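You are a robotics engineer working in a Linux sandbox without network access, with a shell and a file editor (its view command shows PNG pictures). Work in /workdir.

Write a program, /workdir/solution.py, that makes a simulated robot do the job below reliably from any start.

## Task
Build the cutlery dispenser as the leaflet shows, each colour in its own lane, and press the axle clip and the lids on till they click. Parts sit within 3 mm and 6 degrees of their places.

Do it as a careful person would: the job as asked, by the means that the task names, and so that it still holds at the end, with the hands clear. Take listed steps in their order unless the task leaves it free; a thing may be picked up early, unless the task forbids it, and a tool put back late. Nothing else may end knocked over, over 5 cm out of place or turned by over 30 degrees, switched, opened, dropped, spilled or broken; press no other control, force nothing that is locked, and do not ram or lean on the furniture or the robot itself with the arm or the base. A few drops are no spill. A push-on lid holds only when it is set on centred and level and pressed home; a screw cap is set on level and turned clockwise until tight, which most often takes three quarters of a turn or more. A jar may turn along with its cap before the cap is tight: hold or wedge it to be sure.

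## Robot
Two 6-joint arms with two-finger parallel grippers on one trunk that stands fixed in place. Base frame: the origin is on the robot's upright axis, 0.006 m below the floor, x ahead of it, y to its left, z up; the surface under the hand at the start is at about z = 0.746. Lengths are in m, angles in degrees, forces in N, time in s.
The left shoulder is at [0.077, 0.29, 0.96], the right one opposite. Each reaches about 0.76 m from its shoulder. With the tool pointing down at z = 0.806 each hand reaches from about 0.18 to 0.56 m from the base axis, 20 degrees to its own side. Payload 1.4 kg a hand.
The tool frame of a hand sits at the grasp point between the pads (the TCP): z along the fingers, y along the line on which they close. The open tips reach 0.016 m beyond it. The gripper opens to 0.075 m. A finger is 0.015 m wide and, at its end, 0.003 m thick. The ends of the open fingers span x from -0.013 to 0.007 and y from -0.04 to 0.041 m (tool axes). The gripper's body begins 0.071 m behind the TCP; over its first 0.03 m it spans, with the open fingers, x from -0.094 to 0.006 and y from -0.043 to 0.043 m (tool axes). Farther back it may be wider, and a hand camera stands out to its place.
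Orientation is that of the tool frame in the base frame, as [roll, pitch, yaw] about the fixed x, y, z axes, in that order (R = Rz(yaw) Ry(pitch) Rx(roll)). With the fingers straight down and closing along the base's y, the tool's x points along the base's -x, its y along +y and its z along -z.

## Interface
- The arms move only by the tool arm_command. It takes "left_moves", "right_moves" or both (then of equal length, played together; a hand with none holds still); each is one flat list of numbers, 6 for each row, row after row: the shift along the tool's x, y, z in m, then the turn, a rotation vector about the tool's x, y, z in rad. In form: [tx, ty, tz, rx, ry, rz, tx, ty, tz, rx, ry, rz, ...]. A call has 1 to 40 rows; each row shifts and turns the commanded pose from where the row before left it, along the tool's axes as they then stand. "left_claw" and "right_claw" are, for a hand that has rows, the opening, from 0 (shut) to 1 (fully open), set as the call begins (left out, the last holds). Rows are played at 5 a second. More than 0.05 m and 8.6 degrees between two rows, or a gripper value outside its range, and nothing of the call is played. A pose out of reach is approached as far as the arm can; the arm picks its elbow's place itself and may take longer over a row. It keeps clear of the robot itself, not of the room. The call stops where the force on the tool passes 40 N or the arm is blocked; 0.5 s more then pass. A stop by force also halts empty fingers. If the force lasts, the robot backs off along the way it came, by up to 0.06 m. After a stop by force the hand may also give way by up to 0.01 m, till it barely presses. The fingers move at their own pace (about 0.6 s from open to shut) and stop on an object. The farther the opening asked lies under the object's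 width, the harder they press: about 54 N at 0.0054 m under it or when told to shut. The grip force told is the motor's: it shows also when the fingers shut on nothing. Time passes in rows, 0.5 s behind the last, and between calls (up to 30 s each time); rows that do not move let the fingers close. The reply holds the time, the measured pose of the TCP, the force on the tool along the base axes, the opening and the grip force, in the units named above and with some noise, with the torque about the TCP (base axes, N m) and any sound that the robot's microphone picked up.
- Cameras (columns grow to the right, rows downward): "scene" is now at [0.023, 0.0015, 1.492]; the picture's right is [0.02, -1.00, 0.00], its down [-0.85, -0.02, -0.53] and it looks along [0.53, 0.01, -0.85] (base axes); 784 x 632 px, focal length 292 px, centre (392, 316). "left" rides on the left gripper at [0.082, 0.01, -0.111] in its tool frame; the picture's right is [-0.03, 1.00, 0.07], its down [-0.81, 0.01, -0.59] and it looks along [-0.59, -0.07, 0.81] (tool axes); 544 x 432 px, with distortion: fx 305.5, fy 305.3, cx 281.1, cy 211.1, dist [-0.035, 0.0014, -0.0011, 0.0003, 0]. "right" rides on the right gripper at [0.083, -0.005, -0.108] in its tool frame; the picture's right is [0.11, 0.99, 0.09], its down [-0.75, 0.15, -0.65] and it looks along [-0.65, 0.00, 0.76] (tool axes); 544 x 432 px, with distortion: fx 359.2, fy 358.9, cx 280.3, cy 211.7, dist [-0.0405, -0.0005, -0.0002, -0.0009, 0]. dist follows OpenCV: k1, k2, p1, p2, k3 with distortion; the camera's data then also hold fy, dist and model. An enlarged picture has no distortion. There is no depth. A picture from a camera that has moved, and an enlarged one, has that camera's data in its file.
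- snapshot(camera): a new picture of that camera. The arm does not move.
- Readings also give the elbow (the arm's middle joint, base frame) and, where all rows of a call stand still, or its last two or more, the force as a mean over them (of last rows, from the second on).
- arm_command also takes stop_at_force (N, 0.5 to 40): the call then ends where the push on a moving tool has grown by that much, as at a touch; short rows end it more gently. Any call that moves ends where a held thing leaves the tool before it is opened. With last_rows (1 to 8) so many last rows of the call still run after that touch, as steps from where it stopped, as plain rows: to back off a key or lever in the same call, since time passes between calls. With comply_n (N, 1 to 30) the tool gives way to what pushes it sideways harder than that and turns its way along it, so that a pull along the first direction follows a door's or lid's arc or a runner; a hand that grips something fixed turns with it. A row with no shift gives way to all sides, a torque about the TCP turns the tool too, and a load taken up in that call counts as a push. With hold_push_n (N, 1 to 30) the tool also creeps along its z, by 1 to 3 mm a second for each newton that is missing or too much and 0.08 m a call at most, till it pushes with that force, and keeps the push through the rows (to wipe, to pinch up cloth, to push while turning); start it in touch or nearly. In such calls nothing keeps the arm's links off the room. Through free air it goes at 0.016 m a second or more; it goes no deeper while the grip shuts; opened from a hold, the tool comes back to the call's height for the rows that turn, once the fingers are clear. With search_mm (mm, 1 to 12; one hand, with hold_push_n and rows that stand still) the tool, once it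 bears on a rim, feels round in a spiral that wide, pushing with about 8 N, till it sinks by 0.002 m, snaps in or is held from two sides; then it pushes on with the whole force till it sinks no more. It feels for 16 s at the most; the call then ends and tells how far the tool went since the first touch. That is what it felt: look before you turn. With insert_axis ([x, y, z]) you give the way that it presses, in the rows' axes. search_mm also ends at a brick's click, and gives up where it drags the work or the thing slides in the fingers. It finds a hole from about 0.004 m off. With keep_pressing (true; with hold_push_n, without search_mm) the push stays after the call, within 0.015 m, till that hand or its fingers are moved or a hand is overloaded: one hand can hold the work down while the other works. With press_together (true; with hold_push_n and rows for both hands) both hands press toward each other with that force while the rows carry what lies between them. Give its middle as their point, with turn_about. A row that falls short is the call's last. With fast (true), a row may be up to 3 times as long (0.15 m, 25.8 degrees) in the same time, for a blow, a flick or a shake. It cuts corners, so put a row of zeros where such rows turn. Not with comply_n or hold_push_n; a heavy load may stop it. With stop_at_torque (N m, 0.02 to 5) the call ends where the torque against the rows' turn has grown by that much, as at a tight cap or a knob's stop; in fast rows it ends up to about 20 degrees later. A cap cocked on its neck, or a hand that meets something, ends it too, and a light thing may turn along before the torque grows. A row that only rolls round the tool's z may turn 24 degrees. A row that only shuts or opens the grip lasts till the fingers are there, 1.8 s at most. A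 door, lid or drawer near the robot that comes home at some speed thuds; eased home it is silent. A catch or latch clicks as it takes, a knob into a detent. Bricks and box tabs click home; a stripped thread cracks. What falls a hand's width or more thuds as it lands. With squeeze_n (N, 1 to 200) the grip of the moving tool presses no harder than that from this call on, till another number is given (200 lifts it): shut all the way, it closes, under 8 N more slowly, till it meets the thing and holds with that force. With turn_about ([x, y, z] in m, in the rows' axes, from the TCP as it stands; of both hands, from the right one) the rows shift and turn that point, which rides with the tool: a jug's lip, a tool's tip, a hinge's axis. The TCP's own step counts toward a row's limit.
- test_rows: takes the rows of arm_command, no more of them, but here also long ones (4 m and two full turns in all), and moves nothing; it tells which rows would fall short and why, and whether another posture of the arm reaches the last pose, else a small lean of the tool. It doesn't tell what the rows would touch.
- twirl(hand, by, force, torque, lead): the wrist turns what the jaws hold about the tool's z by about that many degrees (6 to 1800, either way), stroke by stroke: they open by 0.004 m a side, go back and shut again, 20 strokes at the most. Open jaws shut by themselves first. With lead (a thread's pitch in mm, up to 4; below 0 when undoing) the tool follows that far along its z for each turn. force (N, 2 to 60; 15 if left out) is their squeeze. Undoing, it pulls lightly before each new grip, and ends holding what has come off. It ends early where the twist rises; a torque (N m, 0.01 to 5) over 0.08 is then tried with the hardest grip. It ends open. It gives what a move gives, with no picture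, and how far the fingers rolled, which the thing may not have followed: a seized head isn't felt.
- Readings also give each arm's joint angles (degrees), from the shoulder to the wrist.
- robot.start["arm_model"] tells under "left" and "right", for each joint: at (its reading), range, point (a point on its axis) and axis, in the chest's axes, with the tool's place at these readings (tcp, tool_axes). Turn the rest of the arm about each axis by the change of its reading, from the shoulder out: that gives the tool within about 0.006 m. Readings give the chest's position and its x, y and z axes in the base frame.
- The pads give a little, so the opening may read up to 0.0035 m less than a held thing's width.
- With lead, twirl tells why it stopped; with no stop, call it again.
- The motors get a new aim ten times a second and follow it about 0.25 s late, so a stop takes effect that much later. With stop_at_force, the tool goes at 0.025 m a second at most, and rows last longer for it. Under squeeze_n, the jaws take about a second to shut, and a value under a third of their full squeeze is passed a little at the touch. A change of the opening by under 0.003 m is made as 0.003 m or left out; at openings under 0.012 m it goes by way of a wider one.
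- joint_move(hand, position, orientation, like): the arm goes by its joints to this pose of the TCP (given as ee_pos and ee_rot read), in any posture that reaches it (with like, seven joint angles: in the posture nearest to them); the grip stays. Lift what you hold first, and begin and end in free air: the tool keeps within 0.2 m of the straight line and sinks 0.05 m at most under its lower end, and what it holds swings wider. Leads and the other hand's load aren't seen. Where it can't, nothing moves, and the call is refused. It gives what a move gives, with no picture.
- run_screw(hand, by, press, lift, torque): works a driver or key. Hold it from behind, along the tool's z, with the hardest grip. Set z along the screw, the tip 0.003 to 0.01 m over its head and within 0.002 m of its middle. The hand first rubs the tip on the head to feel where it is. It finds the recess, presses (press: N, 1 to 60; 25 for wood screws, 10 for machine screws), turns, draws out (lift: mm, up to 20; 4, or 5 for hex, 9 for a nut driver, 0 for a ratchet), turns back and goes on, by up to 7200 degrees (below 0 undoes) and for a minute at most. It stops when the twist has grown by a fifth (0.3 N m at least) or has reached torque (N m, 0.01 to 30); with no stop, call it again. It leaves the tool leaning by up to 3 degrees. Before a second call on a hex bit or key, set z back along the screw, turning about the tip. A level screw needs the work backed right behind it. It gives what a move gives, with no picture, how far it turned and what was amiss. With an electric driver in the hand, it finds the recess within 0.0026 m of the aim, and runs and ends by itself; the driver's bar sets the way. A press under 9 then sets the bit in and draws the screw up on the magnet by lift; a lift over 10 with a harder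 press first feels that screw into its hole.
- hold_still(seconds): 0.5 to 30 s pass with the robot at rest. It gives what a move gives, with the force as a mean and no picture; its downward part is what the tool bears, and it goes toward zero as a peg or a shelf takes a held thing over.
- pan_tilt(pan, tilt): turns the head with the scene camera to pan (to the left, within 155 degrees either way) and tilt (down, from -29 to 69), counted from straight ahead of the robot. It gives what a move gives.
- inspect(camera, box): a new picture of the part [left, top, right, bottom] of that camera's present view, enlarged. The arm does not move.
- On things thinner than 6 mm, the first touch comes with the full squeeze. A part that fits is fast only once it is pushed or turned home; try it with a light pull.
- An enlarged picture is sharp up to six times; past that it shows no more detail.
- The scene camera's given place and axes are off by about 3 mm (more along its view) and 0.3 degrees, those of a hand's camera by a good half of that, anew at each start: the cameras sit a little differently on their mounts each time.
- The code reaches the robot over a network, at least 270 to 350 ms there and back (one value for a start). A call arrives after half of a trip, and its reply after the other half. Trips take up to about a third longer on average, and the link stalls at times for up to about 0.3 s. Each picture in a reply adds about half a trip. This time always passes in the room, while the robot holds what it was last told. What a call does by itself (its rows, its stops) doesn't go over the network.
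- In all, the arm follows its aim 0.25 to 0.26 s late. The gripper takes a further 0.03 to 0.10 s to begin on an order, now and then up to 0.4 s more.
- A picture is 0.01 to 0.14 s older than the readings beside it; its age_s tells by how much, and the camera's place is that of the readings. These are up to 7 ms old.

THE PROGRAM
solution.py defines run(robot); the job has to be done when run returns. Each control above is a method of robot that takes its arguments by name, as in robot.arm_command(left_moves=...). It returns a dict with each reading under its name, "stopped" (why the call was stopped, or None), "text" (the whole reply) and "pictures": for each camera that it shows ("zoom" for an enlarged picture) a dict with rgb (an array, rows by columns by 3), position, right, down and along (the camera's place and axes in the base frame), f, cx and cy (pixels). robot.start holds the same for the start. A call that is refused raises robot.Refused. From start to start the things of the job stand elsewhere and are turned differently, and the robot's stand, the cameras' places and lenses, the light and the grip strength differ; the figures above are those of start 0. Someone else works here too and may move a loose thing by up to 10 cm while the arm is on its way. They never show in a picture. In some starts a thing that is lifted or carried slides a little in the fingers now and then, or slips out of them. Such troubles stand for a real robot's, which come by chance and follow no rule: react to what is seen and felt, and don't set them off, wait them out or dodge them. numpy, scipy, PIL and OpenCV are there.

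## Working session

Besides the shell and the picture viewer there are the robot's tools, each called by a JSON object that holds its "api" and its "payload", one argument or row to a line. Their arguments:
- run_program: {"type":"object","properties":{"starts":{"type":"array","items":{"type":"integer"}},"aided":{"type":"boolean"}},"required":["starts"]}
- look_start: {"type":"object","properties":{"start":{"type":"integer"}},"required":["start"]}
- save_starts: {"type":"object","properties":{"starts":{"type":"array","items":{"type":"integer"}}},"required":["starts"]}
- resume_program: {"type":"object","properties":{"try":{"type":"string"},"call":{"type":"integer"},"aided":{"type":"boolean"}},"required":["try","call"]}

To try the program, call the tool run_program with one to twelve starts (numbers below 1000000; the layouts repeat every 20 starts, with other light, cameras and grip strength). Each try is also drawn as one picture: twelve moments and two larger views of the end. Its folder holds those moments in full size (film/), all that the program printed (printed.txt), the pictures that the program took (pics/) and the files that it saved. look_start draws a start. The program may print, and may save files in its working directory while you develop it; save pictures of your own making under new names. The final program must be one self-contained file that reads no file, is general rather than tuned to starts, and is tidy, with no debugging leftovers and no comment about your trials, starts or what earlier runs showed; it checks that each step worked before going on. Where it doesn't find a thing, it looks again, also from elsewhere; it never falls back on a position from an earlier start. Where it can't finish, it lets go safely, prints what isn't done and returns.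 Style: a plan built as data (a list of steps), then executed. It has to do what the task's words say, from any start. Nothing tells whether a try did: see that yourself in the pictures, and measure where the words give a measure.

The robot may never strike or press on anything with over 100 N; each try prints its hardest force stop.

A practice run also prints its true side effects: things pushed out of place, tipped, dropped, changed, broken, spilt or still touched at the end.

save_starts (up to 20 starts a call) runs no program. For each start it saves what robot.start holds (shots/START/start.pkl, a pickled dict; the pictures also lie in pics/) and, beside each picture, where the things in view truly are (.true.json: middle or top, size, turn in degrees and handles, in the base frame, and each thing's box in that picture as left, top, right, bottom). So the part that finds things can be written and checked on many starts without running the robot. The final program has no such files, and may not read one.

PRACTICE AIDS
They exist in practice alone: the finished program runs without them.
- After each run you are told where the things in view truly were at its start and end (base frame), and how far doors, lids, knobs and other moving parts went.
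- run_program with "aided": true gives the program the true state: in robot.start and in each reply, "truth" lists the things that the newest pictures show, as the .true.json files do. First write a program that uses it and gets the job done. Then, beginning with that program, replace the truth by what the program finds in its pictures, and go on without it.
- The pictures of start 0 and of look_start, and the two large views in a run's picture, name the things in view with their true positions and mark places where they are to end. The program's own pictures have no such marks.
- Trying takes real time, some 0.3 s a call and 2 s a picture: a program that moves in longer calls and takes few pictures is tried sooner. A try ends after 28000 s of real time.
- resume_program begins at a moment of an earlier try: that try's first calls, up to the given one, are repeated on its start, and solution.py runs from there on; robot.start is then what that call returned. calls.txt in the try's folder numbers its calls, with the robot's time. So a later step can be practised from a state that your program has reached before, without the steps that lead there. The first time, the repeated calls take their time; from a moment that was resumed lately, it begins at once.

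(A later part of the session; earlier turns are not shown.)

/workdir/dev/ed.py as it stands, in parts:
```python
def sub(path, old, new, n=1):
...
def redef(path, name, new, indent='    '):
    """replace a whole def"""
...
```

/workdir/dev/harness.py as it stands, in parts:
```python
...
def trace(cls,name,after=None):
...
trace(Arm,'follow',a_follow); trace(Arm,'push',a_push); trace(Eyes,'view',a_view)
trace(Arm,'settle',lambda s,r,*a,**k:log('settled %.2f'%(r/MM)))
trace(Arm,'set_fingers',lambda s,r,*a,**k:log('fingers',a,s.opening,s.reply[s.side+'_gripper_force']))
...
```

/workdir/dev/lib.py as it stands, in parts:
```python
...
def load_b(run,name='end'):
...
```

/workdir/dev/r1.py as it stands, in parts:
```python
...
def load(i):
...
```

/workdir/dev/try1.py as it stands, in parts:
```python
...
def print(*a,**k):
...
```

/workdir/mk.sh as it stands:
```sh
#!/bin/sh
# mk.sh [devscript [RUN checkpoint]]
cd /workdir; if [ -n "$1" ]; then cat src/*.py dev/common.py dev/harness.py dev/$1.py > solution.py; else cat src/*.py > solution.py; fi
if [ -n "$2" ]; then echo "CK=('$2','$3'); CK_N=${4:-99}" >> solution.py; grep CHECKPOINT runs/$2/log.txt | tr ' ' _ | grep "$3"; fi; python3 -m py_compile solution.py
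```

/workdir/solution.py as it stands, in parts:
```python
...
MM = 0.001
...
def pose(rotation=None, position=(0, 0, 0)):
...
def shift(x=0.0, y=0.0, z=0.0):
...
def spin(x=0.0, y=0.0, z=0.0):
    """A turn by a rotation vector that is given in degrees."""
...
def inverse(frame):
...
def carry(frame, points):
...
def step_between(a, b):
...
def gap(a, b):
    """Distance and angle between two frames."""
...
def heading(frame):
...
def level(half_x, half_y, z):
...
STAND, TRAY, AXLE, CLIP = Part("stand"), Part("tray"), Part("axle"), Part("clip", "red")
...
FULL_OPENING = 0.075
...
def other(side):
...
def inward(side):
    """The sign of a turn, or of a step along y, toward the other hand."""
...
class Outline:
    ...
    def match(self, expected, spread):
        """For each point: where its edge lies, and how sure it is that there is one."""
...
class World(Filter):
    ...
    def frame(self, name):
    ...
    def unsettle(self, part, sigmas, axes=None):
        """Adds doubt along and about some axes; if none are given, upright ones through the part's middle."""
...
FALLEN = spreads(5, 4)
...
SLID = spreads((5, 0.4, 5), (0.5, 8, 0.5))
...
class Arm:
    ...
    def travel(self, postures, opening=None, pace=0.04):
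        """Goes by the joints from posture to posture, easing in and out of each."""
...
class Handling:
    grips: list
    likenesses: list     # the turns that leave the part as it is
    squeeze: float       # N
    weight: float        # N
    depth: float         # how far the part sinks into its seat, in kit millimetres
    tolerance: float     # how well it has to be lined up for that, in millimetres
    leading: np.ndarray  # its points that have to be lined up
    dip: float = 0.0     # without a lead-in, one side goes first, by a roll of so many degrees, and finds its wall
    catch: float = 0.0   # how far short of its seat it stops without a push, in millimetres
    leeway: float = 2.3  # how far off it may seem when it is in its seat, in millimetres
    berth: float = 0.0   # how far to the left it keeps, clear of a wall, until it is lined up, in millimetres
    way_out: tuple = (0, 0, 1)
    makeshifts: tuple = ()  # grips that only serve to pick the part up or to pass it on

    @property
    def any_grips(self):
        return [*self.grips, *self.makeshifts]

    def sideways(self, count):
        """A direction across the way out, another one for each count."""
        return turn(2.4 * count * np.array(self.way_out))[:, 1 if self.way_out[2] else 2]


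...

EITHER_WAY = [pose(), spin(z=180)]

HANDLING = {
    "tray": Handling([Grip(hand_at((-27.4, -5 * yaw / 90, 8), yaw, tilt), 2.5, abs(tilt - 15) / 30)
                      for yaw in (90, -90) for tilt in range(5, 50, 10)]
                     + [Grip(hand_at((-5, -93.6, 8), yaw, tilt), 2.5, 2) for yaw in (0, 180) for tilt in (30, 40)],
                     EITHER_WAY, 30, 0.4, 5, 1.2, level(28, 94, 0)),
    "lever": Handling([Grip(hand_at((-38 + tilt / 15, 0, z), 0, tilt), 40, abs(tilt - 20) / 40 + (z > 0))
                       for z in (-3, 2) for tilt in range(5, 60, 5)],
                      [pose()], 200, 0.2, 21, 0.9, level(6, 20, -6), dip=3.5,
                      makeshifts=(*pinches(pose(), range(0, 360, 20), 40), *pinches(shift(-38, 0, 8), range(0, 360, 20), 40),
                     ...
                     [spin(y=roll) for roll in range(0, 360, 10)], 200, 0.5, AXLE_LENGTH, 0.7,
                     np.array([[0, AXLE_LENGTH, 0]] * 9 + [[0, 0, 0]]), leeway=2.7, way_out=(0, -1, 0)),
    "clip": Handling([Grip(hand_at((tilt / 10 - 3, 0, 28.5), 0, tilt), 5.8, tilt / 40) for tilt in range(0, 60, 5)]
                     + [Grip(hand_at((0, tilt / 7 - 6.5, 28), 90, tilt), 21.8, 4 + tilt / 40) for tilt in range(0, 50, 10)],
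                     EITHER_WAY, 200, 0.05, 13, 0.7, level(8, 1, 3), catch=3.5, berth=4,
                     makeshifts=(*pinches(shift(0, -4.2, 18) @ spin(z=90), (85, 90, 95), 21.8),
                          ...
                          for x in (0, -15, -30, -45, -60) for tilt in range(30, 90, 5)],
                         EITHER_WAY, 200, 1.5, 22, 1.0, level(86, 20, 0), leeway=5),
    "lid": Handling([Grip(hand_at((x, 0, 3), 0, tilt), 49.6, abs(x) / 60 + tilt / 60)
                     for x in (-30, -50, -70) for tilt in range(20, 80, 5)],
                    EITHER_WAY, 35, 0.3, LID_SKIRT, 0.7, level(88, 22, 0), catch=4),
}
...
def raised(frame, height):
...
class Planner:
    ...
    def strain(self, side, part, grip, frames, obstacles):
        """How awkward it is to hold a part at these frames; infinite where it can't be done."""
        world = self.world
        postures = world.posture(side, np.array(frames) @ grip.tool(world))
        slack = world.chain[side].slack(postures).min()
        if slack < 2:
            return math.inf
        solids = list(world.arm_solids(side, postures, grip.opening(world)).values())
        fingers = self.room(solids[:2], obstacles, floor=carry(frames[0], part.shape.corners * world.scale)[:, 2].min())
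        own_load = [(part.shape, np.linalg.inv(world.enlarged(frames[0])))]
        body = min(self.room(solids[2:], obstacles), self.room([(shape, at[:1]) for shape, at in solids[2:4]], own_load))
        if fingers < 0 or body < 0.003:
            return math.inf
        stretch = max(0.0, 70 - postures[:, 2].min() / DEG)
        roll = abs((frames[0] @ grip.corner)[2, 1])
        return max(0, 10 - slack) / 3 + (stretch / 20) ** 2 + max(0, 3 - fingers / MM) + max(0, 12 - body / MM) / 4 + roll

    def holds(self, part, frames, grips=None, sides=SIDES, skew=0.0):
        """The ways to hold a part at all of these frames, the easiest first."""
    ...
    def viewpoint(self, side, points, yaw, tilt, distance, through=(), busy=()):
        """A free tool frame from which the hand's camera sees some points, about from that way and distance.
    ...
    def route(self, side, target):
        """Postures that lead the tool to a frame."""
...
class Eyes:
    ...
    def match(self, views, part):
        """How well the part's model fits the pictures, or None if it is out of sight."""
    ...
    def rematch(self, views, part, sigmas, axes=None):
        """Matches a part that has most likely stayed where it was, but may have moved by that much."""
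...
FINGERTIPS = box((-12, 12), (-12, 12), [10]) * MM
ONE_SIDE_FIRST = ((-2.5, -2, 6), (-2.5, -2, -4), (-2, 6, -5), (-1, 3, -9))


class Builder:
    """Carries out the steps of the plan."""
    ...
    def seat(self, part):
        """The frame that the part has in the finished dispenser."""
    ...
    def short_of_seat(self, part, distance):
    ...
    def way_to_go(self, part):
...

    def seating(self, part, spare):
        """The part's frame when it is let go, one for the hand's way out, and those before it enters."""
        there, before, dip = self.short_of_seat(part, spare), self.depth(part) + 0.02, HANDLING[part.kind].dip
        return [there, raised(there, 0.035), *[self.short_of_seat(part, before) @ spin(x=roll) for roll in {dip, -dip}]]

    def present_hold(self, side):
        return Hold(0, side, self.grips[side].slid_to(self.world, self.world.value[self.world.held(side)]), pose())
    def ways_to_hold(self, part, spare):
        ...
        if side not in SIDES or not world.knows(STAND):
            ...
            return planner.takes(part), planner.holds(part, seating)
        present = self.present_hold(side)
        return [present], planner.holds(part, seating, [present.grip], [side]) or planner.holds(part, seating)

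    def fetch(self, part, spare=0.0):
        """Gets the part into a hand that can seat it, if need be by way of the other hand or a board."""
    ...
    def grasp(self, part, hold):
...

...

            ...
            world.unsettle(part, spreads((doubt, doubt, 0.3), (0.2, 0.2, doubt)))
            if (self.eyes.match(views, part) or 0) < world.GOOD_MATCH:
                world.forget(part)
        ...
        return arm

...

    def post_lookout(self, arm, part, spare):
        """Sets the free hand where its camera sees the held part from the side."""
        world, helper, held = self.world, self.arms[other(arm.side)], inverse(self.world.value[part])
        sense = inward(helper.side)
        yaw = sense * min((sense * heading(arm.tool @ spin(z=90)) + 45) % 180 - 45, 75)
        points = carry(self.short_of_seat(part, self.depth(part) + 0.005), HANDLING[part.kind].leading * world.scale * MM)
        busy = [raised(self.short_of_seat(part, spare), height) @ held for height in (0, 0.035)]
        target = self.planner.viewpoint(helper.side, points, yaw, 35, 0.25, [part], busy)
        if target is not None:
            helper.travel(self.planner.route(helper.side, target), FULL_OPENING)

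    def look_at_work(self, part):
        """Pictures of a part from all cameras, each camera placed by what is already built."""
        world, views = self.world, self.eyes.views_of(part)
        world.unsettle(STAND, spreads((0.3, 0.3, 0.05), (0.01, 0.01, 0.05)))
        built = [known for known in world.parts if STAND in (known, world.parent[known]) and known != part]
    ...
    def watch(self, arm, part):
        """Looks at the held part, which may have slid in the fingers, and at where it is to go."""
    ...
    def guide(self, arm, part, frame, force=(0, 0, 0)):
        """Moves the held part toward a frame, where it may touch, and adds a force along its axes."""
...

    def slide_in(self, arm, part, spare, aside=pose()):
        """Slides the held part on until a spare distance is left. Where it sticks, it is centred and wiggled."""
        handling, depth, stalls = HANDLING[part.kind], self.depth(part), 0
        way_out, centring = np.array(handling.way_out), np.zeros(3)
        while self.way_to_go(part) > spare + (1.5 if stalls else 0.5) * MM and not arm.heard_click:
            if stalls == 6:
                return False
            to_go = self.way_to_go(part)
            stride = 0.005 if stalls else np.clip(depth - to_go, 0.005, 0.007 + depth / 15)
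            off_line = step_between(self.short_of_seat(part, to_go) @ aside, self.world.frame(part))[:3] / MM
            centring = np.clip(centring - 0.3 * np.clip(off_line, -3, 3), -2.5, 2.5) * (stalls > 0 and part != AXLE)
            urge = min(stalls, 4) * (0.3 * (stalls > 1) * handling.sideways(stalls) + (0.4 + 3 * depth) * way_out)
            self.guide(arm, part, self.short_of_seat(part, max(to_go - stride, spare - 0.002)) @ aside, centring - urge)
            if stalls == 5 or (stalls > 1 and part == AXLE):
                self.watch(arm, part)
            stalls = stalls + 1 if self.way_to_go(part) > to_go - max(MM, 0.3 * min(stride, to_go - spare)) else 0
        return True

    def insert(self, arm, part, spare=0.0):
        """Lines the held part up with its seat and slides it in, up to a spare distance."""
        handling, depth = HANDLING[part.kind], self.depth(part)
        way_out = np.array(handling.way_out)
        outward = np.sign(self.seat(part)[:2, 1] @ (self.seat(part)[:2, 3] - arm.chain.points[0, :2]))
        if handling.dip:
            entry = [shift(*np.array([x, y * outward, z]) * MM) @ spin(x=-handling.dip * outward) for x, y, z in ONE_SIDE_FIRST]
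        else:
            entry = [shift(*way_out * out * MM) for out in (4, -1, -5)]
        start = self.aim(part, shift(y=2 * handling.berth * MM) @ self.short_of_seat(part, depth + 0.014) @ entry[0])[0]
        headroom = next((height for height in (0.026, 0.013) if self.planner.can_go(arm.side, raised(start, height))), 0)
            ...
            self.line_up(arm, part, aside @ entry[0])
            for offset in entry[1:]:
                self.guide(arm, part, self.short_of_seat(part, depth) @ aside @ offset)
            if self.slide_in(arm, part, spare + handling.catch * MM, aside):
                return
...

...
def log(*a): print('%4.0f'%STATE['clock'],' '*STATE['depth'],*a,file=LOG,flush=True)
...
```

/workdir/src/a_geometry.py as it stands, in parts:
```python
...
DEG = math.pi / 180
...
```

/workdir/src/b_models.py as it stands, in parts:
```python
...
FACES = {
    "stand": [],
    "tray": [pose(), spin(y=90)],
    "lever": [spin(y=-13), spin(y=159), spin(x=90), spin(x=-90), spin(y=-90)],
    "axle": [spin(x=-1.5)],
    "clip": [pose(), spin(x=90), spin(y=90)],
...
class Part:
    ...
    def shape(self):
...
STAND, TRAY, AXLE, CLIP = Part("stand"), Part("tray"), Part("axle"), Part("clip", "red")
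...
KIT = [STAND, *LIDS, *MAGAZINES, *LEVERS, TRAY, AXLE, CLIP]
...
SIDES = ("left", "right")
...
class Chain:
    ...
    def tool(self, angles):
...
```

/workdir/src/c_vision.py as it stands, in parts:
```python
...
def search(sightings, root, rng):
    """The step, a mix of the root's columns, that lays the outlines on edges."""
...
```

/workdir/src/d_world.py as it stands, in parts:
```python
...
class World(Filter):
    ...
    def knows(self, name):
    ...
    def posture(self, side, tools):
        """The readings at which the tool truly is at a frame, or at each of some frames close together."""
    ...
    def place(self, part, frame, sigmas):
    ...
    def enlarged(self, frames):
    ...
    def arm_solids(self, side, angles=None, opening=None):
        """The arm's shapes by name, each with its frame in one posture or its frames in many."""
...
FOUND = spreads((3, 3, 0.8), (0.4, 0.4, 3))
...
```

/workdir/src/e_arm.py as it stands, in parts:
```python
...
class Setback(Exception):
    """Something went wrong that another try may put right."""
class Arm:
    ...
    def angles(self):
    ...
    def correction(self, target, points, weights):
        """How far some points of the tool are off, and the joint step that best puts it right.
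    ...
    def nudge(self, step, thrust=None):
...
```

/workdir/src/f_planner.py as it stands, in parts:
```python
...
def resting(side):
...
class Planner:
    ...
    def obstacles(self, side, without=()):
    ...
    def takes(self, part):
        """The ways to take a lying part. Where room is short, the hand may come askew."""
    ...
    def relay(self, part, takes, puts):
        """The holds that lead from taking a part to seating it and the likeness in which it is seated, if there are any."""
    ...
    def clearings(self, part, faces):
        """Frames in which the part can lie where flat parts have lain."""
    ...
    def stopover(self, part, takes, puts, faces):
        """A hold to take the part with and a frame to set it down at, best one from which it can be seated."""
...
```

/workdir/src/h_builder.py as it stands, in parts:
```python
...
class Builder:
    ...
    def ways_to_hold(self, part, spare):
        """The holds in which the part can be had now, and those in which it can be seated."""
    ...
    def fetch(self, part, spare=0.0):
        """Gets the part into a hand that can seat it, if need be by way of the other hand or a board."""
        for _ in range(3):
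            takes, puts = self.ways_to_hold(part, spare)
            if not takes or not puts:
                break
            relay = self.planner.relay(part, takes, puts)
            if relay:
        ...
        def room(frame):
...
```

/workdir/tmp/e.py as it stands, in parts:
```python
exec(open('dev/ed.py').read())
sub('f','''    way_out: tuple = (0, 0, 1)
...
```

```bash
cd /workdir && cat > tmp/e1.py <<'EOF'
exec(open('dev/ed.py').read())
sub('h','if (self.eyes.match(views, part) or 0) < world.GOOD_MATCH:','if (self.eyes.rematch(views, part, FALLEN) or 0) < world.GOOD_MATCH:')
sub('f','''        roll = abs((frames[0] @ grip.corner)[2, 1])
        return max(0, 10 - slack) / 3 + (stretch / 20) ** 2 + max(0, 3 - fingers / MM) + max(0, 12 - body / MM) / 4 + roll
''','''        roll = abs((frames[0] @ grip.corner)[2, 1])
        return (max(0, 10 - slack) / 3 + (stretch / 20) ** 2 + max(0, stretch - 25) / 2
                + max(0, 3 - fingers / MM) + max(0, 12 - body / MM) / 4 + roll)
''')
sub('f','''    dip: float = 0.0     # without a lead-in, one side goes first, by a roll of so many degrees, and finds its wall
''','''    entry: tuple         # its way into the mouth of its seat, in millimetres from there
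    dip: tuple = (0, 0)  # its roll and pitch on that way, in degrees
''')
sub('f','''    def sideways(self, count):''','''    def way_in(self, sense):
        """The frames of the entry, or of its mirror image."""
        attitude = spin(x=-self.dip[0] * sense) @ spin(y=-self.dip[1])
        return [shift(x * MM, y * sense * MM, z * MM) @ attitude for x, y, z in self.entry]

    def sideways(self, count):''')
sub('f','''EITHER_WAY = [pose(), spin(z=180)]
''','''EITHER_WAY = [pose(), spin(z=180)]

STRAIGHT_DOWN = (0, 0, 4), (0, 0, -1), (0, 0, -5)
STRAIGHT_AHEAD = (0, -4, 0), (0, 1, 0), (0, 5, 0)
# Parts without a lead-in feel for a wall of their seat, which then guides them.
SIDE_FIRST = (-2.5, -2, 6), (-2.5, -2, -4), (-2, 6, -5), (-1, 3, -9)
CORNER_FIRST = (4, -1.2, 10), (4, -1.2, 3), (4, -1.2, -2), (3, 5, -3), (-6, 3, -4), (-4, 2, -10)
FROM_THE_WALL = (0, 0, 3), (0, -4, 1), (0, -4, -3), (0, -3, -7), (0, -1, -10), (0, 1, -11), (0, 3, -11)
''')
sub('f','level(28, 94, 0)),','level(28, 94, 0), STRAIGHT_DOWN),')
sub('f','level(6, 20, -6), dip=3.5,','level(6, 20, -6), SIDE_FIRST, dip=(3.5, 0),')
sub('f','[[0, 0, 0]]), leeway','[[0, 0, 0]]), STRAIGHT_AHEAD, leeway')
sub('f','level(8, 1, 3), catch=3.5,','level(8, 1, 3), FROM_THE_WALL, catch=3,')
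sub('f','level(86, 20, 0), leeway=5','level(86, 20, 0), CORNER_FIRST, dip=(3, 2.5), leeway=5')
sub('f','EITHER_WAY, 200, 1.5, 22, 1.0,','EITHER_WAY, 200, 1.5, 22, 1.2,')
sub('f','level(88, 22, 0), catch=4','level(88, 22, 0), STRAIGHT_DOWN, catch=4')
sub('h','ONE_SIDE_FIRST = ((-2.5, -2, 6), (-2.5, -2, -4), (-2, 6, -5), (-1, 3, -9))\n','')
redef('h','seating','''
    def seating(self, part, spare):
        """The part's frame when it is let go, one for the hand's way out, and those before it enters."""
        there, before = self.short_of_seat(part, spare), self.short_of_seat(part, self.depth(part) + 0.014)
        return [there, raised(there, 0.035), *[before @ HANDLING[part.kind].way_in(sense)[0] for sense in (1, -1)]]
''')
sub('h','''        present = self.present_hold(side)
        return [present], planner.holds(part, seating, [present.grip], [side]) or planner.holds(part, seating)
''','''        present = self.present_hold(side)
        kept, fresh = planner.holds(part, seating, [present.grip], [side]), planner.holds(part, seating)
        return [present], kept if kept and (not fresh or kept[0].cost < fresh[0].cost + 5 + planner.whim) else fresh
''')
redef('h','post_lookout','''
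    def post_lookout(self, arm, part, spare):
        """Sets the free hand where its camera sees the held part from the side, as far down as it can."""
        world, helper, held = self.world, self.arms[other(arm.side)], inverse(self.world.value[part])
        sense = inward(helper.side)
        yaw = sense * min((sense * heading(arm.tool @ spin(z=90)) + 45) % 180 - 45, 75)
        busy = [raised(self.short_of_seat(part, spare), height) @ held for height in (0, 0.035)]
        for height in HANDLING[part.kind].sights:
            sight = self.short_of_seat(part, self.depth(part) + height * MM)
            points = carry(sight, HANDLING[part.kind].leading * world.scale * MM)
            target = self.planner.viewpoint(helper.side, points, yaw, 35, 0.25, [part], busy)
            if target is not None:
                helper.travel(self.planner.route(helper.side, target), FULL_OPENING)
                return
''')
sub('f','''    way_out: tuple = (0, 0, 1)
''','''    sights: tuple = (10, 30)  # the free hand's camera sees it from the first of these distances on that it can
    way_out: tuple = (0, 0, 1)
''')
sub('f','catch=3, berth=4,','catch=3, berth=4, sights=(-6, 5, 20),')
sub('f','dip=(3, 2.5), leeway=5','dip=(3, 2.5), leeway=5,\n                         sights=(15, 70, 110)')
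redef('h','slide_in','''
    def slide_in(self, arm, part, spare, aside=pose()):
        """Slides the held part on until a spare distance is left, and tells whether it got there.

        Where it sticks, it is centred and wiggled, unless that pushes the stand along.
        """
        handling, depth, stalls = HANDLING[part.kind], self.depth(part), 0
        way_out, centring = np.array(handling.way_out), np.zeros(3)
        stand, last_seen = self.world.frame(STAND), self.way_to_go(part)
        while self.way_to_go(part) > spare + (1.5 if stalls else 0.5) * MM and not arm.heard_click:
            if stalls == 6 or (stalls > 1 and gap(stand, self.world.frame(STAND))[0] > 0.004):
                return False
            to_go = self.way_to_go(part)
            stride = 0.005 if stalls else np.clip(depth - to_go, 0.005, 0.0075 + depth / 30)
            off_line = step_between(self.short_of_seat(part, to_go) @ aside, self.world.frame(part))[:3] / MM
            centring = np.clip(centring - 0.3 * np.clip(off_line, -3, 3), -2.5, 2.5) * (stalls > 0 and part != AXLE)
            urge = min(stalls, 4) * (0.3 * (stalls > 1) * handling.sideways(stalls) + (0.4 + 2 * depth) * way_out)
            self.guide(arm, part, self.short_of_seat(part, max(to_go - stride, spare - 0.002)) @ aside, centring - urge)
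            if stalls in (2, 5) or (stalls > 1 and part == AXLE) or self.way_to_go(part) < last_seen - 0.035:
                self.watch(arm, part)
                last_seen = self.way_to_go(part)
            stalls = stalls + 1 if self.way_to_go(part) > to_go - max(MM, 0.3 * min(stride, to_go - spare)) else 0
        return True
''')
sub('h','''        way_out = np.array(handling.way_out)
        outward = np.sign(self.seat(part)[:2, 1] @ (self.seat(part)[:2, 3] - arm.chain.points[0, :2]))
        if handling.dip:
            entry = [shift(*np.array([x, y * outward, z]) * MM) @ spin(x=-handling.dip * outward) for x, y, z in ONE_SIDE_FIRST]
        else:
            entry = [shift(*way_out * out * MM) for out in (4, -1, -5)]
''','''        outward = (0, 1, 0) if handling.berth else self.seat(part)[:3, 3] - arm.chain.points[0]
        entry = handling.way_in(np.sign(self.seat(part)[:3, 1] @ outward))
''')
sub('h','''            for offset in entry[1:]:
                self.guide(''','''            for offset in entry[1:]:
                if self.way_to_go(part) > depth - 0.007:
                    self.guide(''')
EOF
python3 tmp/e1.py && ./mk.sh try1 037_start83 put_in_green_magazine 1 && cat > dev/rep.py <<'EOF'

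# repeat each insertion
REP=int(os.environ.get('REP',7))
_ins=Builder.insert
def ins(s,arm,p,spare=0.0):
    for i in range(REP):
        try: _ins(s,arm,p,spare)
        except Setback as e: log('SAY',e)
        s.watch(arm,p)
        if arm.heard_click: return
        s.guide(arm,p,s.short_of_seat(p,s.depth(p)+0.02)); s.world.unsettle(p,SLID/2,arm.tool); s.watch(arm,p)
    _ins(s,arm,p,spare)
Builder.insert=ins
EOF
cat dev/rep.py >> solution.py
```

```text
_800__CHECKPOINT_put_in_green_magazine_call_427
```

```bash
cd /workdir && sed -i 's/fresh\[0\].cost + 5 + planner.whim/fresh[0].cost + 5/' src/h_builder.py && ./mk.sh try1 037_start83 put_in_green_magazine 1 && cat dev/rep.py >> solution.py
```

```text
_800__CHECKPOINT_put_in_green_magazine_call_427
```

{"api": "resume_program", "payload": {
  "try": "037_start83",
  "call": 427
}}

```text
start 83: the program ran to its end; ended at 1189 s after 270 calls; force stops 0; side effects: none; picture: runs/038_start83/film.png
truly, at the start (base frame, m): dispenser stand middle [0.54, -0.014, 0.788], turned -93.0 degrees; catch tray middle [0.371, -0.287, 0.767], turned 92.0 degrees; green lever middle [0.383, 0.203, 0.772], turned -115.0 degrees; green magazine middle [0.573, 0.356, 0.813], turned 78.0 degrees; orange lever middle [0.372, 0.271, 0.772], turned -106.0 degrees; orange magazine middle [0.57, 0.266, 0.813], turned 81.0 degrees; blue lever middle [0.382, 0.369, 0.772], turned -97.0 degrees; blue magazine middle [0.547, 0.184, 0.813], turned -86.0 degrees; lever axle middle [0.442, -0.315, 0.773], turned -178.0 degrees; green magazine lid middle [0.569, -0.401, 0.764], turned 83.0 degrees; orange magazine lid middle [0.575, -0.225, 0.764], turned 99.0 degrees; blue magazine lid middle [0.587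, -0.313, 0.764], turned 94.0 degrees; axle clip middle [0.376, -0.43, 0.778], turned 92.0 degrees; magazine board middle [0.498, 0.268, 0.754], turned -95.0 degrees; axle board middle [0.51, -0.312, 0.761], turned -88.0 degrees
truly, at the end (base frame, m): dispenser stand middle [0.54, -0.012, 0.788], turned -94.0 degrees; catch tray middle [0.417, -0.014, 0.766], turned -94.0 degrees; green lever middle [0.464, 0.054, 0.825], turned -94.0 degrees; green magazine middle [0.605, 0.046, 0.867], turned 86.0 degrees; orange lever middle [0.459, -0.017, 0.825], turned -93.0 degrees; orange magazine middle [0.6, -0.026, 0.867], turned 86.0 degrees; blue lever middle [0.454, -0.088, 0.825], turned -94.0 degrees; blue magazine middle [0.595, -0.098, 0.867], turned -94.0 degrees; lever axle middle [0.477, -0.018, 0.816], turned 176.0 degrees; green magazine lid middle [0.569, -0.401, 0.764], turned 83.0 degrees; orange magazine lid middle [0.576, -0.226, 0.764], turned 99.0 degrees; blue magazine lid middle [0.588, -0.313, 0.764], turned 95.0 degrees; axle clip middle [0.485, 0.1, 0.83], turned 86.0 degrees; axle board middle [0.511, -0.312, 0.761], turned -88.0 degrees; cutlery dispenser leaflet middle [0.906, 0.077, 0.878], turned -80.0 degrees; magazine board middle [0.498, 0.268, 0.754], turned -95.0 degrees
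```

```bash
cd /workdir && cat > dev/en.py <<'EOF'
# en.py RUN kind : entry traces
import sys,glob,re,os
for d in sorted(glob.glob('/workdir/runs/%s*'%sys.argv[1])):
  for sec in open(d+'/log.txt').read().split('CHECKPOINT ')[1:]:
    if sys.argv[2] not in sec.split('\n')[0]: continue
    s=d[-2:]+' '; on=False; last=''; L=sec.split('\n')
    for i,l in enumerate(L):
        v=re.findall(r'\[([^]]*)\]',l); m=re.search(r' mv . \d+ T(\d+)',l)
        if ' insert ' in l: on=True
        if 'let_go' in l: on=False
        if 'SAY' in l: s+=l[-40:]
        if not on: continue
        if 'post_lookout' in l and ' mv ' not in L[i+1]: s+='NOLOOK '
        if 'slide_in' in l: s+='| '
        if 'back_out' in l: s+='BACK '
        if "snap'" in l: s+='SNAP '
        if m and len(v)>2:
            a=[float(x) for x in v[-1].split()]
            if last: s+='\n W'+last; last=''
            s+='%s(%.0f %.1f %.0f) '%(m[1].strip('0'),*a[:3])
        elif ' watch ' in l:
            a=[float(x) for x in v[0].split()]; t='(%.1f %.1f %.0f p%.1f) '%(*a[:3],a[4])
            if re.search(r' mv . \d+ T',''.join(x for x in L[:i] if ' mv ' in x)[-130:]): s+='w'+t
            else: last=t
    print(s)
EOF
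python3 dev/en.py 038 magazine
```

```text
83 
 W(3.5 1.6 35 p-2.8) (3 2.5 24) (6 0.8 24) (2 0.2 19) (-2 -0.5 18) (-3 -0.0 16) | (-1 0.6 7) (-1 0.7 0) (-1 0.8 -0) w(-0.8 0.4 -0 p0.6) (-3 3.7 39) w(-3.0 2.4 37 p1.0) 
 W(4.6 2.0 36 p-2.7) (3 2.8 24) (5 1.0 25) (4 -0.6 20) (1 0.0 22) (-0 0.3 20) | (-2 0.8 10) (-0 0.4 1) (-0 0.3 0) w(-0.5 0.4 -1 p0.7) (-4 1.9 39) w(-4.2 1.0 38 p1.1) 
 W(4.3 1.4 35 p-2.8) (2 1.6 24) (3 1.5 22) (3 -0.8 22) (-2 -1.3 19) (-3 -1.0 18) | (-2 -0.5 10) (-1 0.4 -0) w(-0.4 -0.4 -0 p0.6) (-2 1.6 43) w(-2.5 0.9 41 p0.6) 
 W(5.0 1.2 33 p-2.9) (3 1.2 25) (3 1.0 22) (4 -1.2 22) (-2 -1.5 19) (-3 -1.2 18) | (-2 0.3 8) (-0 0.5 2) (-1 0.4 -1) w(-0.6 -0.0 -0 p0.7) (-2 0.6 40) w(-2.8 -0.4 38 p0.4) 
 W(4.4 1.8 35 p-3.1) (3 -0.8 23) (4 1.2 21) (4 -0.9 20) (-2 -1.7 22) (-3 -1.5 18) | (-3 -0.9 4) (-1 -0.5 1) (-1 -0.5 0) w(-1.3 -1.1 0 p0.7) (-1 -0.2 43) w(0.3 -1.0 42 p0.3) 
 W(4.5 0.8 34 p-2.7) (3 0.6 26) (3 0.7 20) (4 -0.9 20) (-3 -2.9 24) (1 -0.8 20) | (-1 0.5 13) (-2 0.8 1) (-0 0.1 -0) w(-0.3 -0.4 -1 p0.3) (-2 -0.4 40) w(-1.8 -1.7 38 p0.7) 
 W(3.5 1.9 32 p-2.8) (2 2.8 25) (4 0.4 23) (4 -0.4 22) (-3 -1.8 24) (-4 -2.5 24) | (-3 1.4 10) (-1 1.3 5) (-1 1.2 -0) w(-0.7 -0.0 0 p1.0) (1 -0.1 44) w(1.5 -0.4 42 p0.3) 
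 W(4.3 2.3 35 p-3.1) (2 1.6 26) (6 0.0 28) (2 -0.3 19) (-3 -3.1 25) (1 -0.7 23) | (-0 1.0 20) (-1 1.2 13) (0 0.8 9) (-1 1.1 0) w(-0.5 0.1 0 p0.7) 
```

```bash
cd /workdir && ./mk.sh try1 037_start96 snap_on_clip 1 && cat dev/rep.py >> solution.py
```

```text
_561__CHECKPOINT_snap_on_clip_call_301
```

{"api": "resume_program", "payload": {
  "try": "037_start96",
  "call": 301
}}

```text
start 96: the program ran to its end; ended at 744 s after 121 calls; force stops 0; side effects: none; picture: runs/039_start96/film.png
truly, at the start (base frame, m): dispenser stand middle [0.584, -0.014, 0.785], turned -96.0 degrees; catch tray middle [0.357, -0.262, 0.766], turned 87.0 degrees; green lever middle [0.402, 0.209, 0.772], turned -92.0 degrees; green magazine middle [0.559, 0.183, 0.808], turned -91.0 degrees; orange lever middle [0.413, 0.28, 0.772], turned -114.0 degrees; orange magazine middle [0.572, 0.332, 0.808], turned 81.0 degrees; blue lever middle [0.409, 0.347, 0.772], turned -108.0 degrees; blue magazine middle [0.56, 0.245, 0.808], turned 85.0 degrees; lever axle middle [0.418, -0.293, 0.772], turned 177.0 degrees; green magazine lid middle [0.528, -0.292, 0.763], turned 82.0 degrees; orange magazine lid middle [0.544, -0.218, 0.763], turned -93.0 degrees; blue magazine lid middle [0.527, -0.369, 0.763], turned 78.0 degrees; axle clip middle [0.373, -0.382, 0.776], turned 93.0 degrees; axle board middle [0.478, -0.295, 0.76], turned -93.0 degrees; magazine board middle [0.514, 0.27, 0.756], turned -96.0 degrees
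truly, at the end (base frame, m): dispenser stand middle [0.585, -0.014, 0.785], turned -96.0 degrees; catch tray middle [0.476, -0.012, 0.765], turned -96.0 degrees; green lever middle [0.519, 0.047, 0.818], turned -96.0 degrees; green magazine middle [0.56, 0.181, 0.808], turned -91.0 degrees; orange lever middle [0.512, -0.016, 0.818], turned -95.0 degrees; orange magazine middle [0.572, 0.33, 0.808], turned 81.0 degrees; blue lever middle [0.506, -0.079, 0.818], turned -95.0 degrees; blue magazine middle [0.561, 0.242, 0.808], turned 85.0 degrees; lever axle middle [0.529, -0.017, 0.81], turned 175.0 degrees; green magazine lid middle [0.528, -0.292, 0.763], turned 82.0 degrees; orange magazine lid middle [0.544, -0.218, 0.763], turned -93.0 degrees; blue magazine lid middle [0.527, -0.369, 0.763], turned 78.0 degrees; axle clip middle [0.539, 0.087, 0.822], turned 85.0 degrees; magazine board middle [0.514, 0.267, 0.756], turned -96.0 degrees; cutlery dispenser leaflet middle [0.873, -0.146, 0.88], turned -93.0 degrees; axle board middle [0.478, -0.295, 0.76], turned -93.0 degrees
```

```bash
cd /workdir && ./st 039; grep -h "close_on" runs/039*/log.txt; python3 dev/en.py 039 clip
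```

```text
== 039_start96
 0 clip; 652 SAY the right arm is not where it was sent; 744 end;
 586     close_on right clip grip([ 2.  0. 28.] z[ 0.82  0.   -0.57] c1.4)
96 
 W(0.3 0.3 16 p0.0) (-1 -1.6 15) (-0 -2.0 11) (1 -1.9 2) | w(0.7 -1.1 2 p-0.3) (-0 0.1 34) w(0.1 -0.7 33 p0.0) Y the right arm is not where it was sent
 W(2.6 4.7 22 p-1.7) (-1 3.2 35) w(-1.6 2.8 34 p-0.4) 
 W(0.1 -0.1 18 p-0.2) (-1 -2.2 12) (-1 -2.1 9) (2 -1.0 6) (1 -1.9 3) | w(0.4 -1.3 4 p-0.9) (-3 2.0 34) w(-4.6 1.8 32 p1.0) 
 W(-0.1 -0.0 15 p-1.6) (-2 -2.0 14) (-1 -2.3 9) (1 -2.1 7) (1 -1.4 1) | w(0.5 -0.4 2 p-1.1) (2 6.0 50) w(-0.9 6.0 49 p0.5) 
 W(0.3 -0.7 15 p-2.2) (-4 -1.6 12) (0 -1.6 9) (1 -1.7 8) (1 -1.5 8) (2 -1.7 7) (2 -0.2 7) | SNAP (1 0.1 -0) w(1.3 0.6 0 p-0.9) (2 0.6 1) 
```

```bash
cd /workdir && sed -n '/^def why/,$p' dev/lib.py | cut -c1-200; cat > tmp/t.py <<'EOF'
exec(open('/workdir/dev/lib.py').read())
import glob,os
for d in sorted(glob.glob('runs/03[347]*')):
    run=os.path.basename(d)
    try: b=load_b(run,'snap_on_clip')
    except Exception as e: continue
    b.planner.whim=0; w=b.world
    if not w.knows(CLIP): continue
    puts=b.planner.holds(CLIP,b.seating(CLIP,0)); o=[]
    for s in SIDES:
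        for wd in (5.8,21.8):
            h=next((h for h in puts if h.side==s and h.grip.width==wd),None)
            o.append('%s%d -          '%(s[0],wd) if h is None else '%s%d %4.1f J%2.0f t%2.0f'%(s[0],wd,h.cost,w.posture(s,b.seat(CLIP)@h.likeness@h.grip.tool(w))[2]/DEG,np.degrees(np.arccos(-h.grip.corner[2,2]))))
    r=b.planner.relay(CLIP,b.planner.takes(CLIP),puts)
    print(run[-2:],' | '.join(o),[(h.side[0],h.grip.width) for h in r[0]])
EOF
python3 tmp/t.py
```

```text
def why(b,side,part,grip,frames):
    w,pl=b.world,b.planner; q=w.posture(side,np.array(frames)@grip.tool(w)); sl=w.chain[side].slack(q)
    if sl.min()<-50: return 'far'
    obs={p:(p.shape,w.enlarged(w.frame(p))) for p in w.parts if p!=part}; obs['ped']=PEDESTAL,pose(); obs.update({k.kind+"rest":(RESTS[k.kind],w.enlarged(f)) for k,f in w.laid_out.items() if k.kind in
    S=w.arm_solids(side,q,grip.opening(w))
    c=sorted([(round(float(o.clearance(s,np.linalg.inv(f)@fr,.03).min())*1000,1),str(n)[-10:],str(k)) for n,(s,fr) in S.items() for k,(o,f) in obs.items() if not(k=='ped' and s is LIMBS[1])]+[(round(f
    return 'slack %s q%s %s'%(sl.round(),(q[sl.argmin()]/DEG).round(),c[:2])
def nm(h): return '%s%.0f/%.0f%s%s(%.1f)'%(h.side[0],h.grip.corner[0,3],math.degrees(math.acos(-h.grip.corner[2,2])),'m' if h.grip.cost==6 else '','+' if h.likeness[0,0]>0 else '-',h.cost)
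def ways(b,p,n=14):
    w,pl=b.world,b.planner; fr=[w.frame(p),raised(w.frame(p),.04)]
    takes=pl.holds(p,fr,HANDLING[p.kind].any_grips); puts=pl.holds(p,b.seating(p,0))
    print(p,w.frame(p)[:3,3],round(heading(w.frame(p))),w.frame(p)[2,:3]); print(' takes',len(takes),*map(nm,takes[:n])); print(' puts',len(puts),*map(nm,puts[:n])); return takes,putsTraceback (most recent call last):
  File "/workdir/tmp/t.py", line 15, in <module>
    print(run[-2:],' | '.join(o),[(h.side[0],h.grip.width) for h in r[0]])
                                                                    ~^^^
TypeError: 'NoneType' object is not subscriptable
```

```bash
cd /workdir && sed -i 's/,\[(h.side\[0\],h.grip.width) for h in r\[0\]\])/,r and [h.side[0]+str(int(h.grip.width)) for h in r[0]],len(b.planner.takes(CLIP)))/' tmp/t.py && python3 tmp/t.py
```

```text
41 l5  0.4 J78 t30 | l21  3.5 J56 t30 | r5  2.1 J56 t55 | r21 -           None 13
45 l5  0.3 J77 t20 | l21  2.2 J66 t 0 | r5  1.3 J58 t55 | r21 -           None 14
46 l5  0.2 J75 t15 | l21  2.3 J75 t20 | r5  1.2 J60 t55 | r21 -           ['r5'] 20
47 l5  0.3 J77 t25 | l21  5.4 J51 t30 | r5  3.2 J49 t55 | r21  8.8 J45 t40 ['r5'] 22
49 l5  0.3 J80 t25 | l21  8.4 J49 t 0 | r5 -           | r21 -           None 18
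51 l5  0.3 J79 t20 | l21  2.2 J67 t 0 | r5  1.0 J62 t55 | r21  9.2 J45 t40 ['r5'] 19
57 l5  0.3 J76 t25 | l21  2.6 J66 t30 | r5  1.3 J59 t55 | r21 -           ['r5'] 22
56 l5  0.4 J78 t35 | l21 -           | r5  2.1 J51 t55 | r21 -           ['r5'] 20
60 l5  0.4 J71 t30 | l21 16.1 J40 t30 | r5  0.7 J75 t55 | r21 11.4 J43 t40 ['r21'] 12
62 l5  0.2 J75 t15 | l21  2.3 J78 t20 | r5  0.6 J73 t45 | r21  6.7 J48 t40 ['r21'] 13
64 l5  0.6 J69 t40 | l21 -           | r5  1.5 J56 t55 | r21 -           None 13
70 l5  0.4 J77 t30 | l21 -           | r5 -           | r21 -           None 14
73 l5  0.3 J73 t25 | l21  7.1 J48 t30 | r5 -           | r21 -           None 14
74 l5  0.4 J75 t35 | l21  6.0 J52 t40 | r5  0.4 J71 t30 | r21  2.4 J71 t30 ['r5'] 21
75 l5  0.4 J76 t35 | l21  4.7 J51 t30 | r5  0.7 J69 t50 | r21 -           ['r5'] 18
80 l5  0.4 J78 t35 | l21  5.5 J53 t40 | r5  0.6 J74 t50 | r21  7.6 J47 t40 ['r21'] 12
81 l5  0.4 J78 t30 | l21  3.6 J55 t30 | r5  1.8 J55 t55 | r21 -           ['r5'] 17
83 l5  0.3 J79 t25 | l21  2.8 J63 t30 | r5  0.8 J68 t55 | r21  5.8 J49 t40 ['r5'] 19
88 l5  0.3 J78 t25 | l21  2.9 J61 t30 | r5  0.8 J65 t55 | r21 10.7 J43 t40 ['r5'] 21
92 l5  0.1 J76 t10 | l21  2.1 J77 t10 | r5  0.7 J73 t55 | r21 -           ['r5'] 22
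96 l5  0.4 J77 t35 | l21 -           | r5  2.0 J51 t55 | r21 -           ['r5'] 20
98 l5  0.3 J72 t25 | l21  3.7 J54 t30 | r5  1.0 J62 t50 | r21  8.9 J45 t40 ['r21'] 18
99 l5  0.3 J78 t20 | l21  2.7 J60 t 0 | r5 -           | r21 -           None 18
```

```bash
cd /workdir && E=1 ./lg 039_start96 634 660 | grep -v "fit #" | sed 's/ sd .*//'| cut -c1-120; python3 -c "
import pickle,numpy as np
M=pickle.load(open('runs/039_start96/moves.pkl','rb'))
np.set_printoptions(precision=2,suppress=True,linewidth=200)
for s,free,q0,a0,P,aim,q,b0,c0 in M[22:32]: print(np.degrees(q).round(),'step',np.degrees(P[-1]-q0)[1:4],'got',np.degrees(q-q0)[1:4],'lead',np.degrees(aim-q)[1:4],'xf',np.degrees(b0)[1:4],'bias',np.degrees(c0)[1:4])"
```

```text
 636 mv r 3 err [-0.2 0 0.1 0 -0.1 -0.1] F [-5 -6 -1] [0.2 7.1 56.7 0.1 -0.1 -0.2]
 636 post_lookout right clip 0.0000
 638 mv l 2 err [0.3 0 0.1 -0.3 0 0] F [-4 0 -1] 
 638 watch [1.5 8.2 56.4 0.4 0.2 -0.4]
 642 mv r 9 err [0 -0.2 0.5 -0.4 0.2 -0.1] F [5 5 0] [-0.6 4.4 16.1 0.1 0.1 0]
 642 watch [-1.8 3 15.7 -0.2 -0.1 -0.1]
 646 mv r 2 err [-0.1 0 -0.9 0.7 0.3 0.2] F [0 1 1] [-2.7 0.2 10.5 -0.9 -0.3 -0.3]
 647 mv r 2 err [0 0.3 -0.1 0.3 -0.4 0.1] F [4 4 -1] [1.6 0 19.8 -0.9 -1.6 -0.7]
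 649 mv r 2 err [-0.1 0.4 -0.1 -0.1 -0.4 0.1] F [-3 -3 0] [0.5 -0.9 19.1 -1.5 -1.5 -0.3]
 650 mv r 2 err [0 -0.3 0.1 0 0.2 -0.2] F [-2 -4 1] [-0.4 0.1 12.7 -0.9 -1 -0.8]
 652 mv r 2 err [0.1 -0.2 1.2 0.1 0.2 0.1] F [3 4 -2] [3.3 4.8 21.5 -0.1 -1.8 -0.5]
 652 SAY the right arm is not where it was sent
 652 watch [2.6 4.7 21.5 -0.2 -1.7 -0.5]
 656 mv r 4 T0 err [0 0.1 0.2 0.1 0 0.1] F [2 1 -2] [-1.3 3.2 34.7 0.2 -0.3 0.3]
 656 watch [-1.6 2.8 34.1 0.1 -0.4 0.3]
 656 insert right clip 0.0000
 659 mv r 3 err [-0.4 -0.1 0.1 0 -0.2 0.1] F [-5 -7 -1] [-1.4 8.5 55.3 -0.1 -0.1 0.1]
 659 post_lookout right clip 0.0000
[ 46.  64.  35.  44. 129.  33.] step [ 2.42 -9.78  7.35] got [ 2.41 -9.88  7.4 ] lead [ 0.87 -0.25  0.79] xf [-0.1  -0.07  0.04] bias [-0.72  0.31  0.01]
[  2.  -5. 142.  -1.  59. -24.] step [ 0.18 -0.12  0.42] got [ 0.2  -0.19  0.73] lead [ 0.6  -0.73  0.66] xf [-0.07 -0.06 -0.05] bias [-0.17 -0.15  0.15]
[ 46.  63.  47.  33. 129.  32.] step [ -1.5   12.43 -11.27] got [ -1.33  11.97 -10.91] lead [-2.51  1.46 -1.23] xf [-0.1  -0.1   0.03] bias [-0.71  0.34 -0.  ]
[ 46.  63.  48.  33. 129.  32.] step [0.14 0.   0.  ] got [ 0.13  0.94 -0.67] lead [ 0.86  0.38 -0.48] xf [-0.04  0.01  0.07] bias [-0.77  0.53 -0.15]
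[ 46.  62.  48.  32. 130.  32.] step [-0.34  0.   -0.36] got [-0.67  0.07 -0.68] lead [-2.11  0.31 -0.74] xf [-0.03  0.01  0.07] bias [-0.77  0.53 -0.15]
[ 46.  62.  48.  32. 130.  31.] step [0.38 0.   0.  ] got [-0.02  0.09  0.13] lead [ 1.25  0.22 -0.87] xf [-0.13  0.01 -0.02] bias [-0.67  0.53 -0.05]
[ 46.  63.  48.  32. 130.  32.] step [0.33 0.   0.  ] got [ 0.67 -0.13  0.02] lead [ 0.76  0.35 -0.9 ] xf [-0.02  0.01 -0.02] bias [-0.55  0.53 -0.05]
[ 46.  63.  47.  32. 130.  32.] step [-0.26  0.    0.  ] got [-0.09 -1.19 -0.14] lead [-2.41  1.54 -0.75] xf [-0.12  0.01 -0.02] bias [-0.65  0.53 -0.05]
[ 46.  61.  46.  35. 128.  32.] step [-1.44 -0.7   3.19] got [-1.51 -0.87  3.05] lead [-2.3  -0.05  0.85] xf [-0.07  0.01 -0.02] bias [-0.7   0.53 -0.05]
[ 46.  65.  35.  44. 129.  33.] step [  2.98 -10.94   8.72] got [  3.1  -11.     8.67] lead [ 0.82 -0.16  0.76] xf [-0.07  0.01 -0.02] bias [-0.7   0.53 -0.05]
```

```bash
cd /workdir && cat > tmp/e1.py <<'EOF'
exec(open('dev/ed.py').read())
redef('e','settle','''
    def settle(self, target, points, weights, tolerance):
        """Brings some points of the tool to where they are with the tool at the target."""
        misses = []
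        for _ in range(6):
            miss, step = self.correction(target, points, weights)
            misses.append(miss)
            if miss < tolerance:
                break
            if miss > 0.02 or (len(misses) > 2 and min(misses[-3:]) > 0.006):
                raise Setback(f"the {self} is not where it was sent")
            self.nudge(step)
''')
sub('/workdir/dev/harness.py',"trace(Arm,'settle',lambda s,r,*a,**k:log('settled %.2f'%(r/MM)))","trace(Arm,'settle',lambda s,r,*a,**k:log('settled %.2f'%(s.correction(*a[:3])[0]/MM)))")
sub('h','''        for _ in range(3):
            takes, puts = self.ways_to_hold(part, spare)''','''        for tolerable in (6 + 2 * self.planner.whim, 10, math.inf, math.inf):
            takes, puts = self.ways_to_hold(part, spare)''')
sub('h','relay(part, takes, puts)','relay(part, takes, [put for put in puts if put.cost < puts[0].cost + tolerable])')
EOF
python3 tmp/e1.py; cat > dev/fall.py <<'EOF'
# fall.py kind face N : plan chains for a fallen part
exec(open('/workdir/dev/lib.py').read())
import glob,os,time
from multiprocessing import Pool
kind=sys.argv[1]; face=eval(sys.argv[2]); runs=[os.path.basename(d) for d in sorted(glob.glob('runs/03[347]*')) if 'is built' in open(d+'/log.txt').read()]
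def nm(h): return '%s%d/%.0f%s(%.0f)'%(h.side[0],h.grip.width,math.degrees(math.acos(np.clip(-h.grip.corner[2,2],-1,1))),'m' if h.grip.cost==6 else '',h.cost)
def one(i):
    rng=np.random.default_rng(i); run=runs[i%len(runs)]
    p=next(p for p in KIT if p.kind==kind and p.colour in('orange','plain','red'))
    b=load_b(run,{'clip':'snap_on_clip','axle':'thread_axle','lid':'press_on_orange_lid','tray':'put_in_tray'}.get(kind,'put_in_orange_'+kind)); w,pl=b.world,b.planner; pl.whim=0
    for s in SIDES: w.angles[s]=w.posture(s,resting(s))
    a,z=w.frame(p)[:3,3].copy(),b.seat(p)[:3,3]; obs=pl.obstacles('left',[p,*w.arm_solids('right')]); spare=.56*b.depth(p)*(p==AXLE)
    for _ in range(300):
        c=a+(z-a)*rng.uniform(0,.6)+rng.normal(0,.025,3)
        F=shift(c[0],c[1],w.frame('table')[2,3]+.008-carry(face,p.shape.corners*w.scale)[:,2].min())@spin(z=rng.uniform(0,360) if p.shape.radius<.05 else heading(w.frame(p))+rng.normal(0,12))@face
        if pl.room([(p.shape,w.enlarged(F)[None])],obs,floor=0)>.002: break
    else: return run[-2:]+' no room'
    w.place(p,F,FOUND); o=run[-2:]+' (%.2f %.2f %4.0f) '%(*F[:2,3],np.degrees(np.arctan2(F[1,2],F[0,2]))); t=time.time()
    for tol in (9,10,99,99):
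        takes,puts=pl.takes(p),pl.holds(p,b.seating(p,spare))
        if not takes: return o+'NO TAKE'
        r=pl.relay(p,takes,[x for x in puts if x.cost<puts[0].cost+tol])
        if r: return o+' '.join(map(nm,r[0]))+' ok %.0fs'%(time.time()-t)
        try: take,F=pl.stopover(p,takes,puts,FACES[kind])
        except Setback: return o+'NO STOP'
        w.place(p,F,FOUND); o+=nm(take)+'>%.0f '%F[2,2]
    return o+'LOOP'
with Pool(6) as P: print(*P.map(one,range(int(sys.argv[3]))),sep='\n')
EOF
./mk.sh try1; nproc; OMP_NUM_THREADS=1 python3 dev/fall.py clip "spin(x=90)" 18
```

```text
2
41 (0.42 -0.22 -157) NO TAKE
45 (0.36 -0.25  -80) r21/95m(5) l5/45(0) ok 6s
46 (0.37 -0.25  126) r21/95m(6) l5/50(0) ok 8s
47 (0.34 -0.36  -56) r21/95m(5) l21/30(0) ok 1s
49 (0.41 -0.28  106) r21/95m(5) l5/45(0) ok 5s
51 (0.39 -0.12  -71) r21/95m(5) l21/30(0) ok 7s
57 (0.47 -0.28  153) NO STOP
56 (0.41 -0.29   92) r21/95m(5) l5/55(0) ok 4s
60 (0.33 -0.35 -137) r21/95m(8) l5/55(0) ok 6s
62 (0.42 -0.18  168) NO STOP
64 (0.45 -0.14   95) NO TAKE
70 (0.39 -0.29  -37) r21/95m(5) l5/50(0) ok 0s
73 (0.39 -0.25   36) r21/95m(5) l5/50(0) ok 0s
74 (0.37 -0.40 -156) NO STOP
75 (0.45 -0.25  141) NO STOP
80 (0.36 -0.34  -99) r21/90m(5) l21/40(0) ok 5s
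81 (0.35 -0.41  149) NO STOP
88 (0.44 -0.14  -13) NO TAKE
```

```bash
cd /workdir && python3 - <<'EOF'
exec(open('dev/ed.py').read())
sub('/workdir/dev/fall.py',"return o+'NO TAKE'","return o+'NO TAKE '+max((why(b,s,p,g,[w.frame(p)@l]) for s in SIDES for g in HANDLING[kind].any_grips for l in HANDLING[kind].likenesses[:2] if (w.frame(p)@l@g.corner)[2,2]<-.5),key=lambda t:-99 if t=='far' or '[-' in t[:8] else float(t.split('[(')[1].split(',')[0]),default='')")
sub('/workdir/dev/fall.py',"return o+'NO STOP'","return o+'NO STOP '+' '.join(map(nm,takes[:6]))+' %d'%len(list(pl.clearings(p,FACES[kind])))")
sub('/workdir/dev/fall.py',"Pool(6)","Pool(2)")
EOF
OMP_NUM_THREADS=1 python3 dev/fall.py clip "spin(x=90)" 18 | grep NO
```

```text
41 (0.42 -0.22 -157) NO TAKE slack [36.] q[14. 47. 89. 52. 90. -8.] [(-3.8, "ight', -1)", 'axlerest'), (0.7, "ight', -1)", 'table')]
57 (0.47 -0.28  153) NO STOP r21/90m(5) r21/95m(5) r21/85m(5) 103
62 (0.42 -0.18  168) NO STOP r21/90m(5) r21/95m(5) r21/85m(5) 106
64 (0.45 -0.14   95) NO TAKE slack [16.] q[ 17.  44.  95.  37.  85. 102.] [(-0.9, "right', 1)", 'stand'), (1.1, "ight', -1)", 'table')]
74 (0.37 -0.40 -156) NO STOP r21/90m(5) r21/95m(5) r21/85m(5) 98
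75 (0.45 -0.25  141) NO STOP r21/90m(5) r21/95m(5) r21/85m(5) 108
81 (0.35 -0.41  149) NO STOP r21/90m(5) r21/95m(5) r21/85m(5) 108
88 (0.44 -0.14  -13) NO TAKE slack [43.] q[19. 51. 79. 45. 92. 31.] [(-7.4, "right', 1)", 'axle'), (-2.9, "right', 1)", 'stand')]
```

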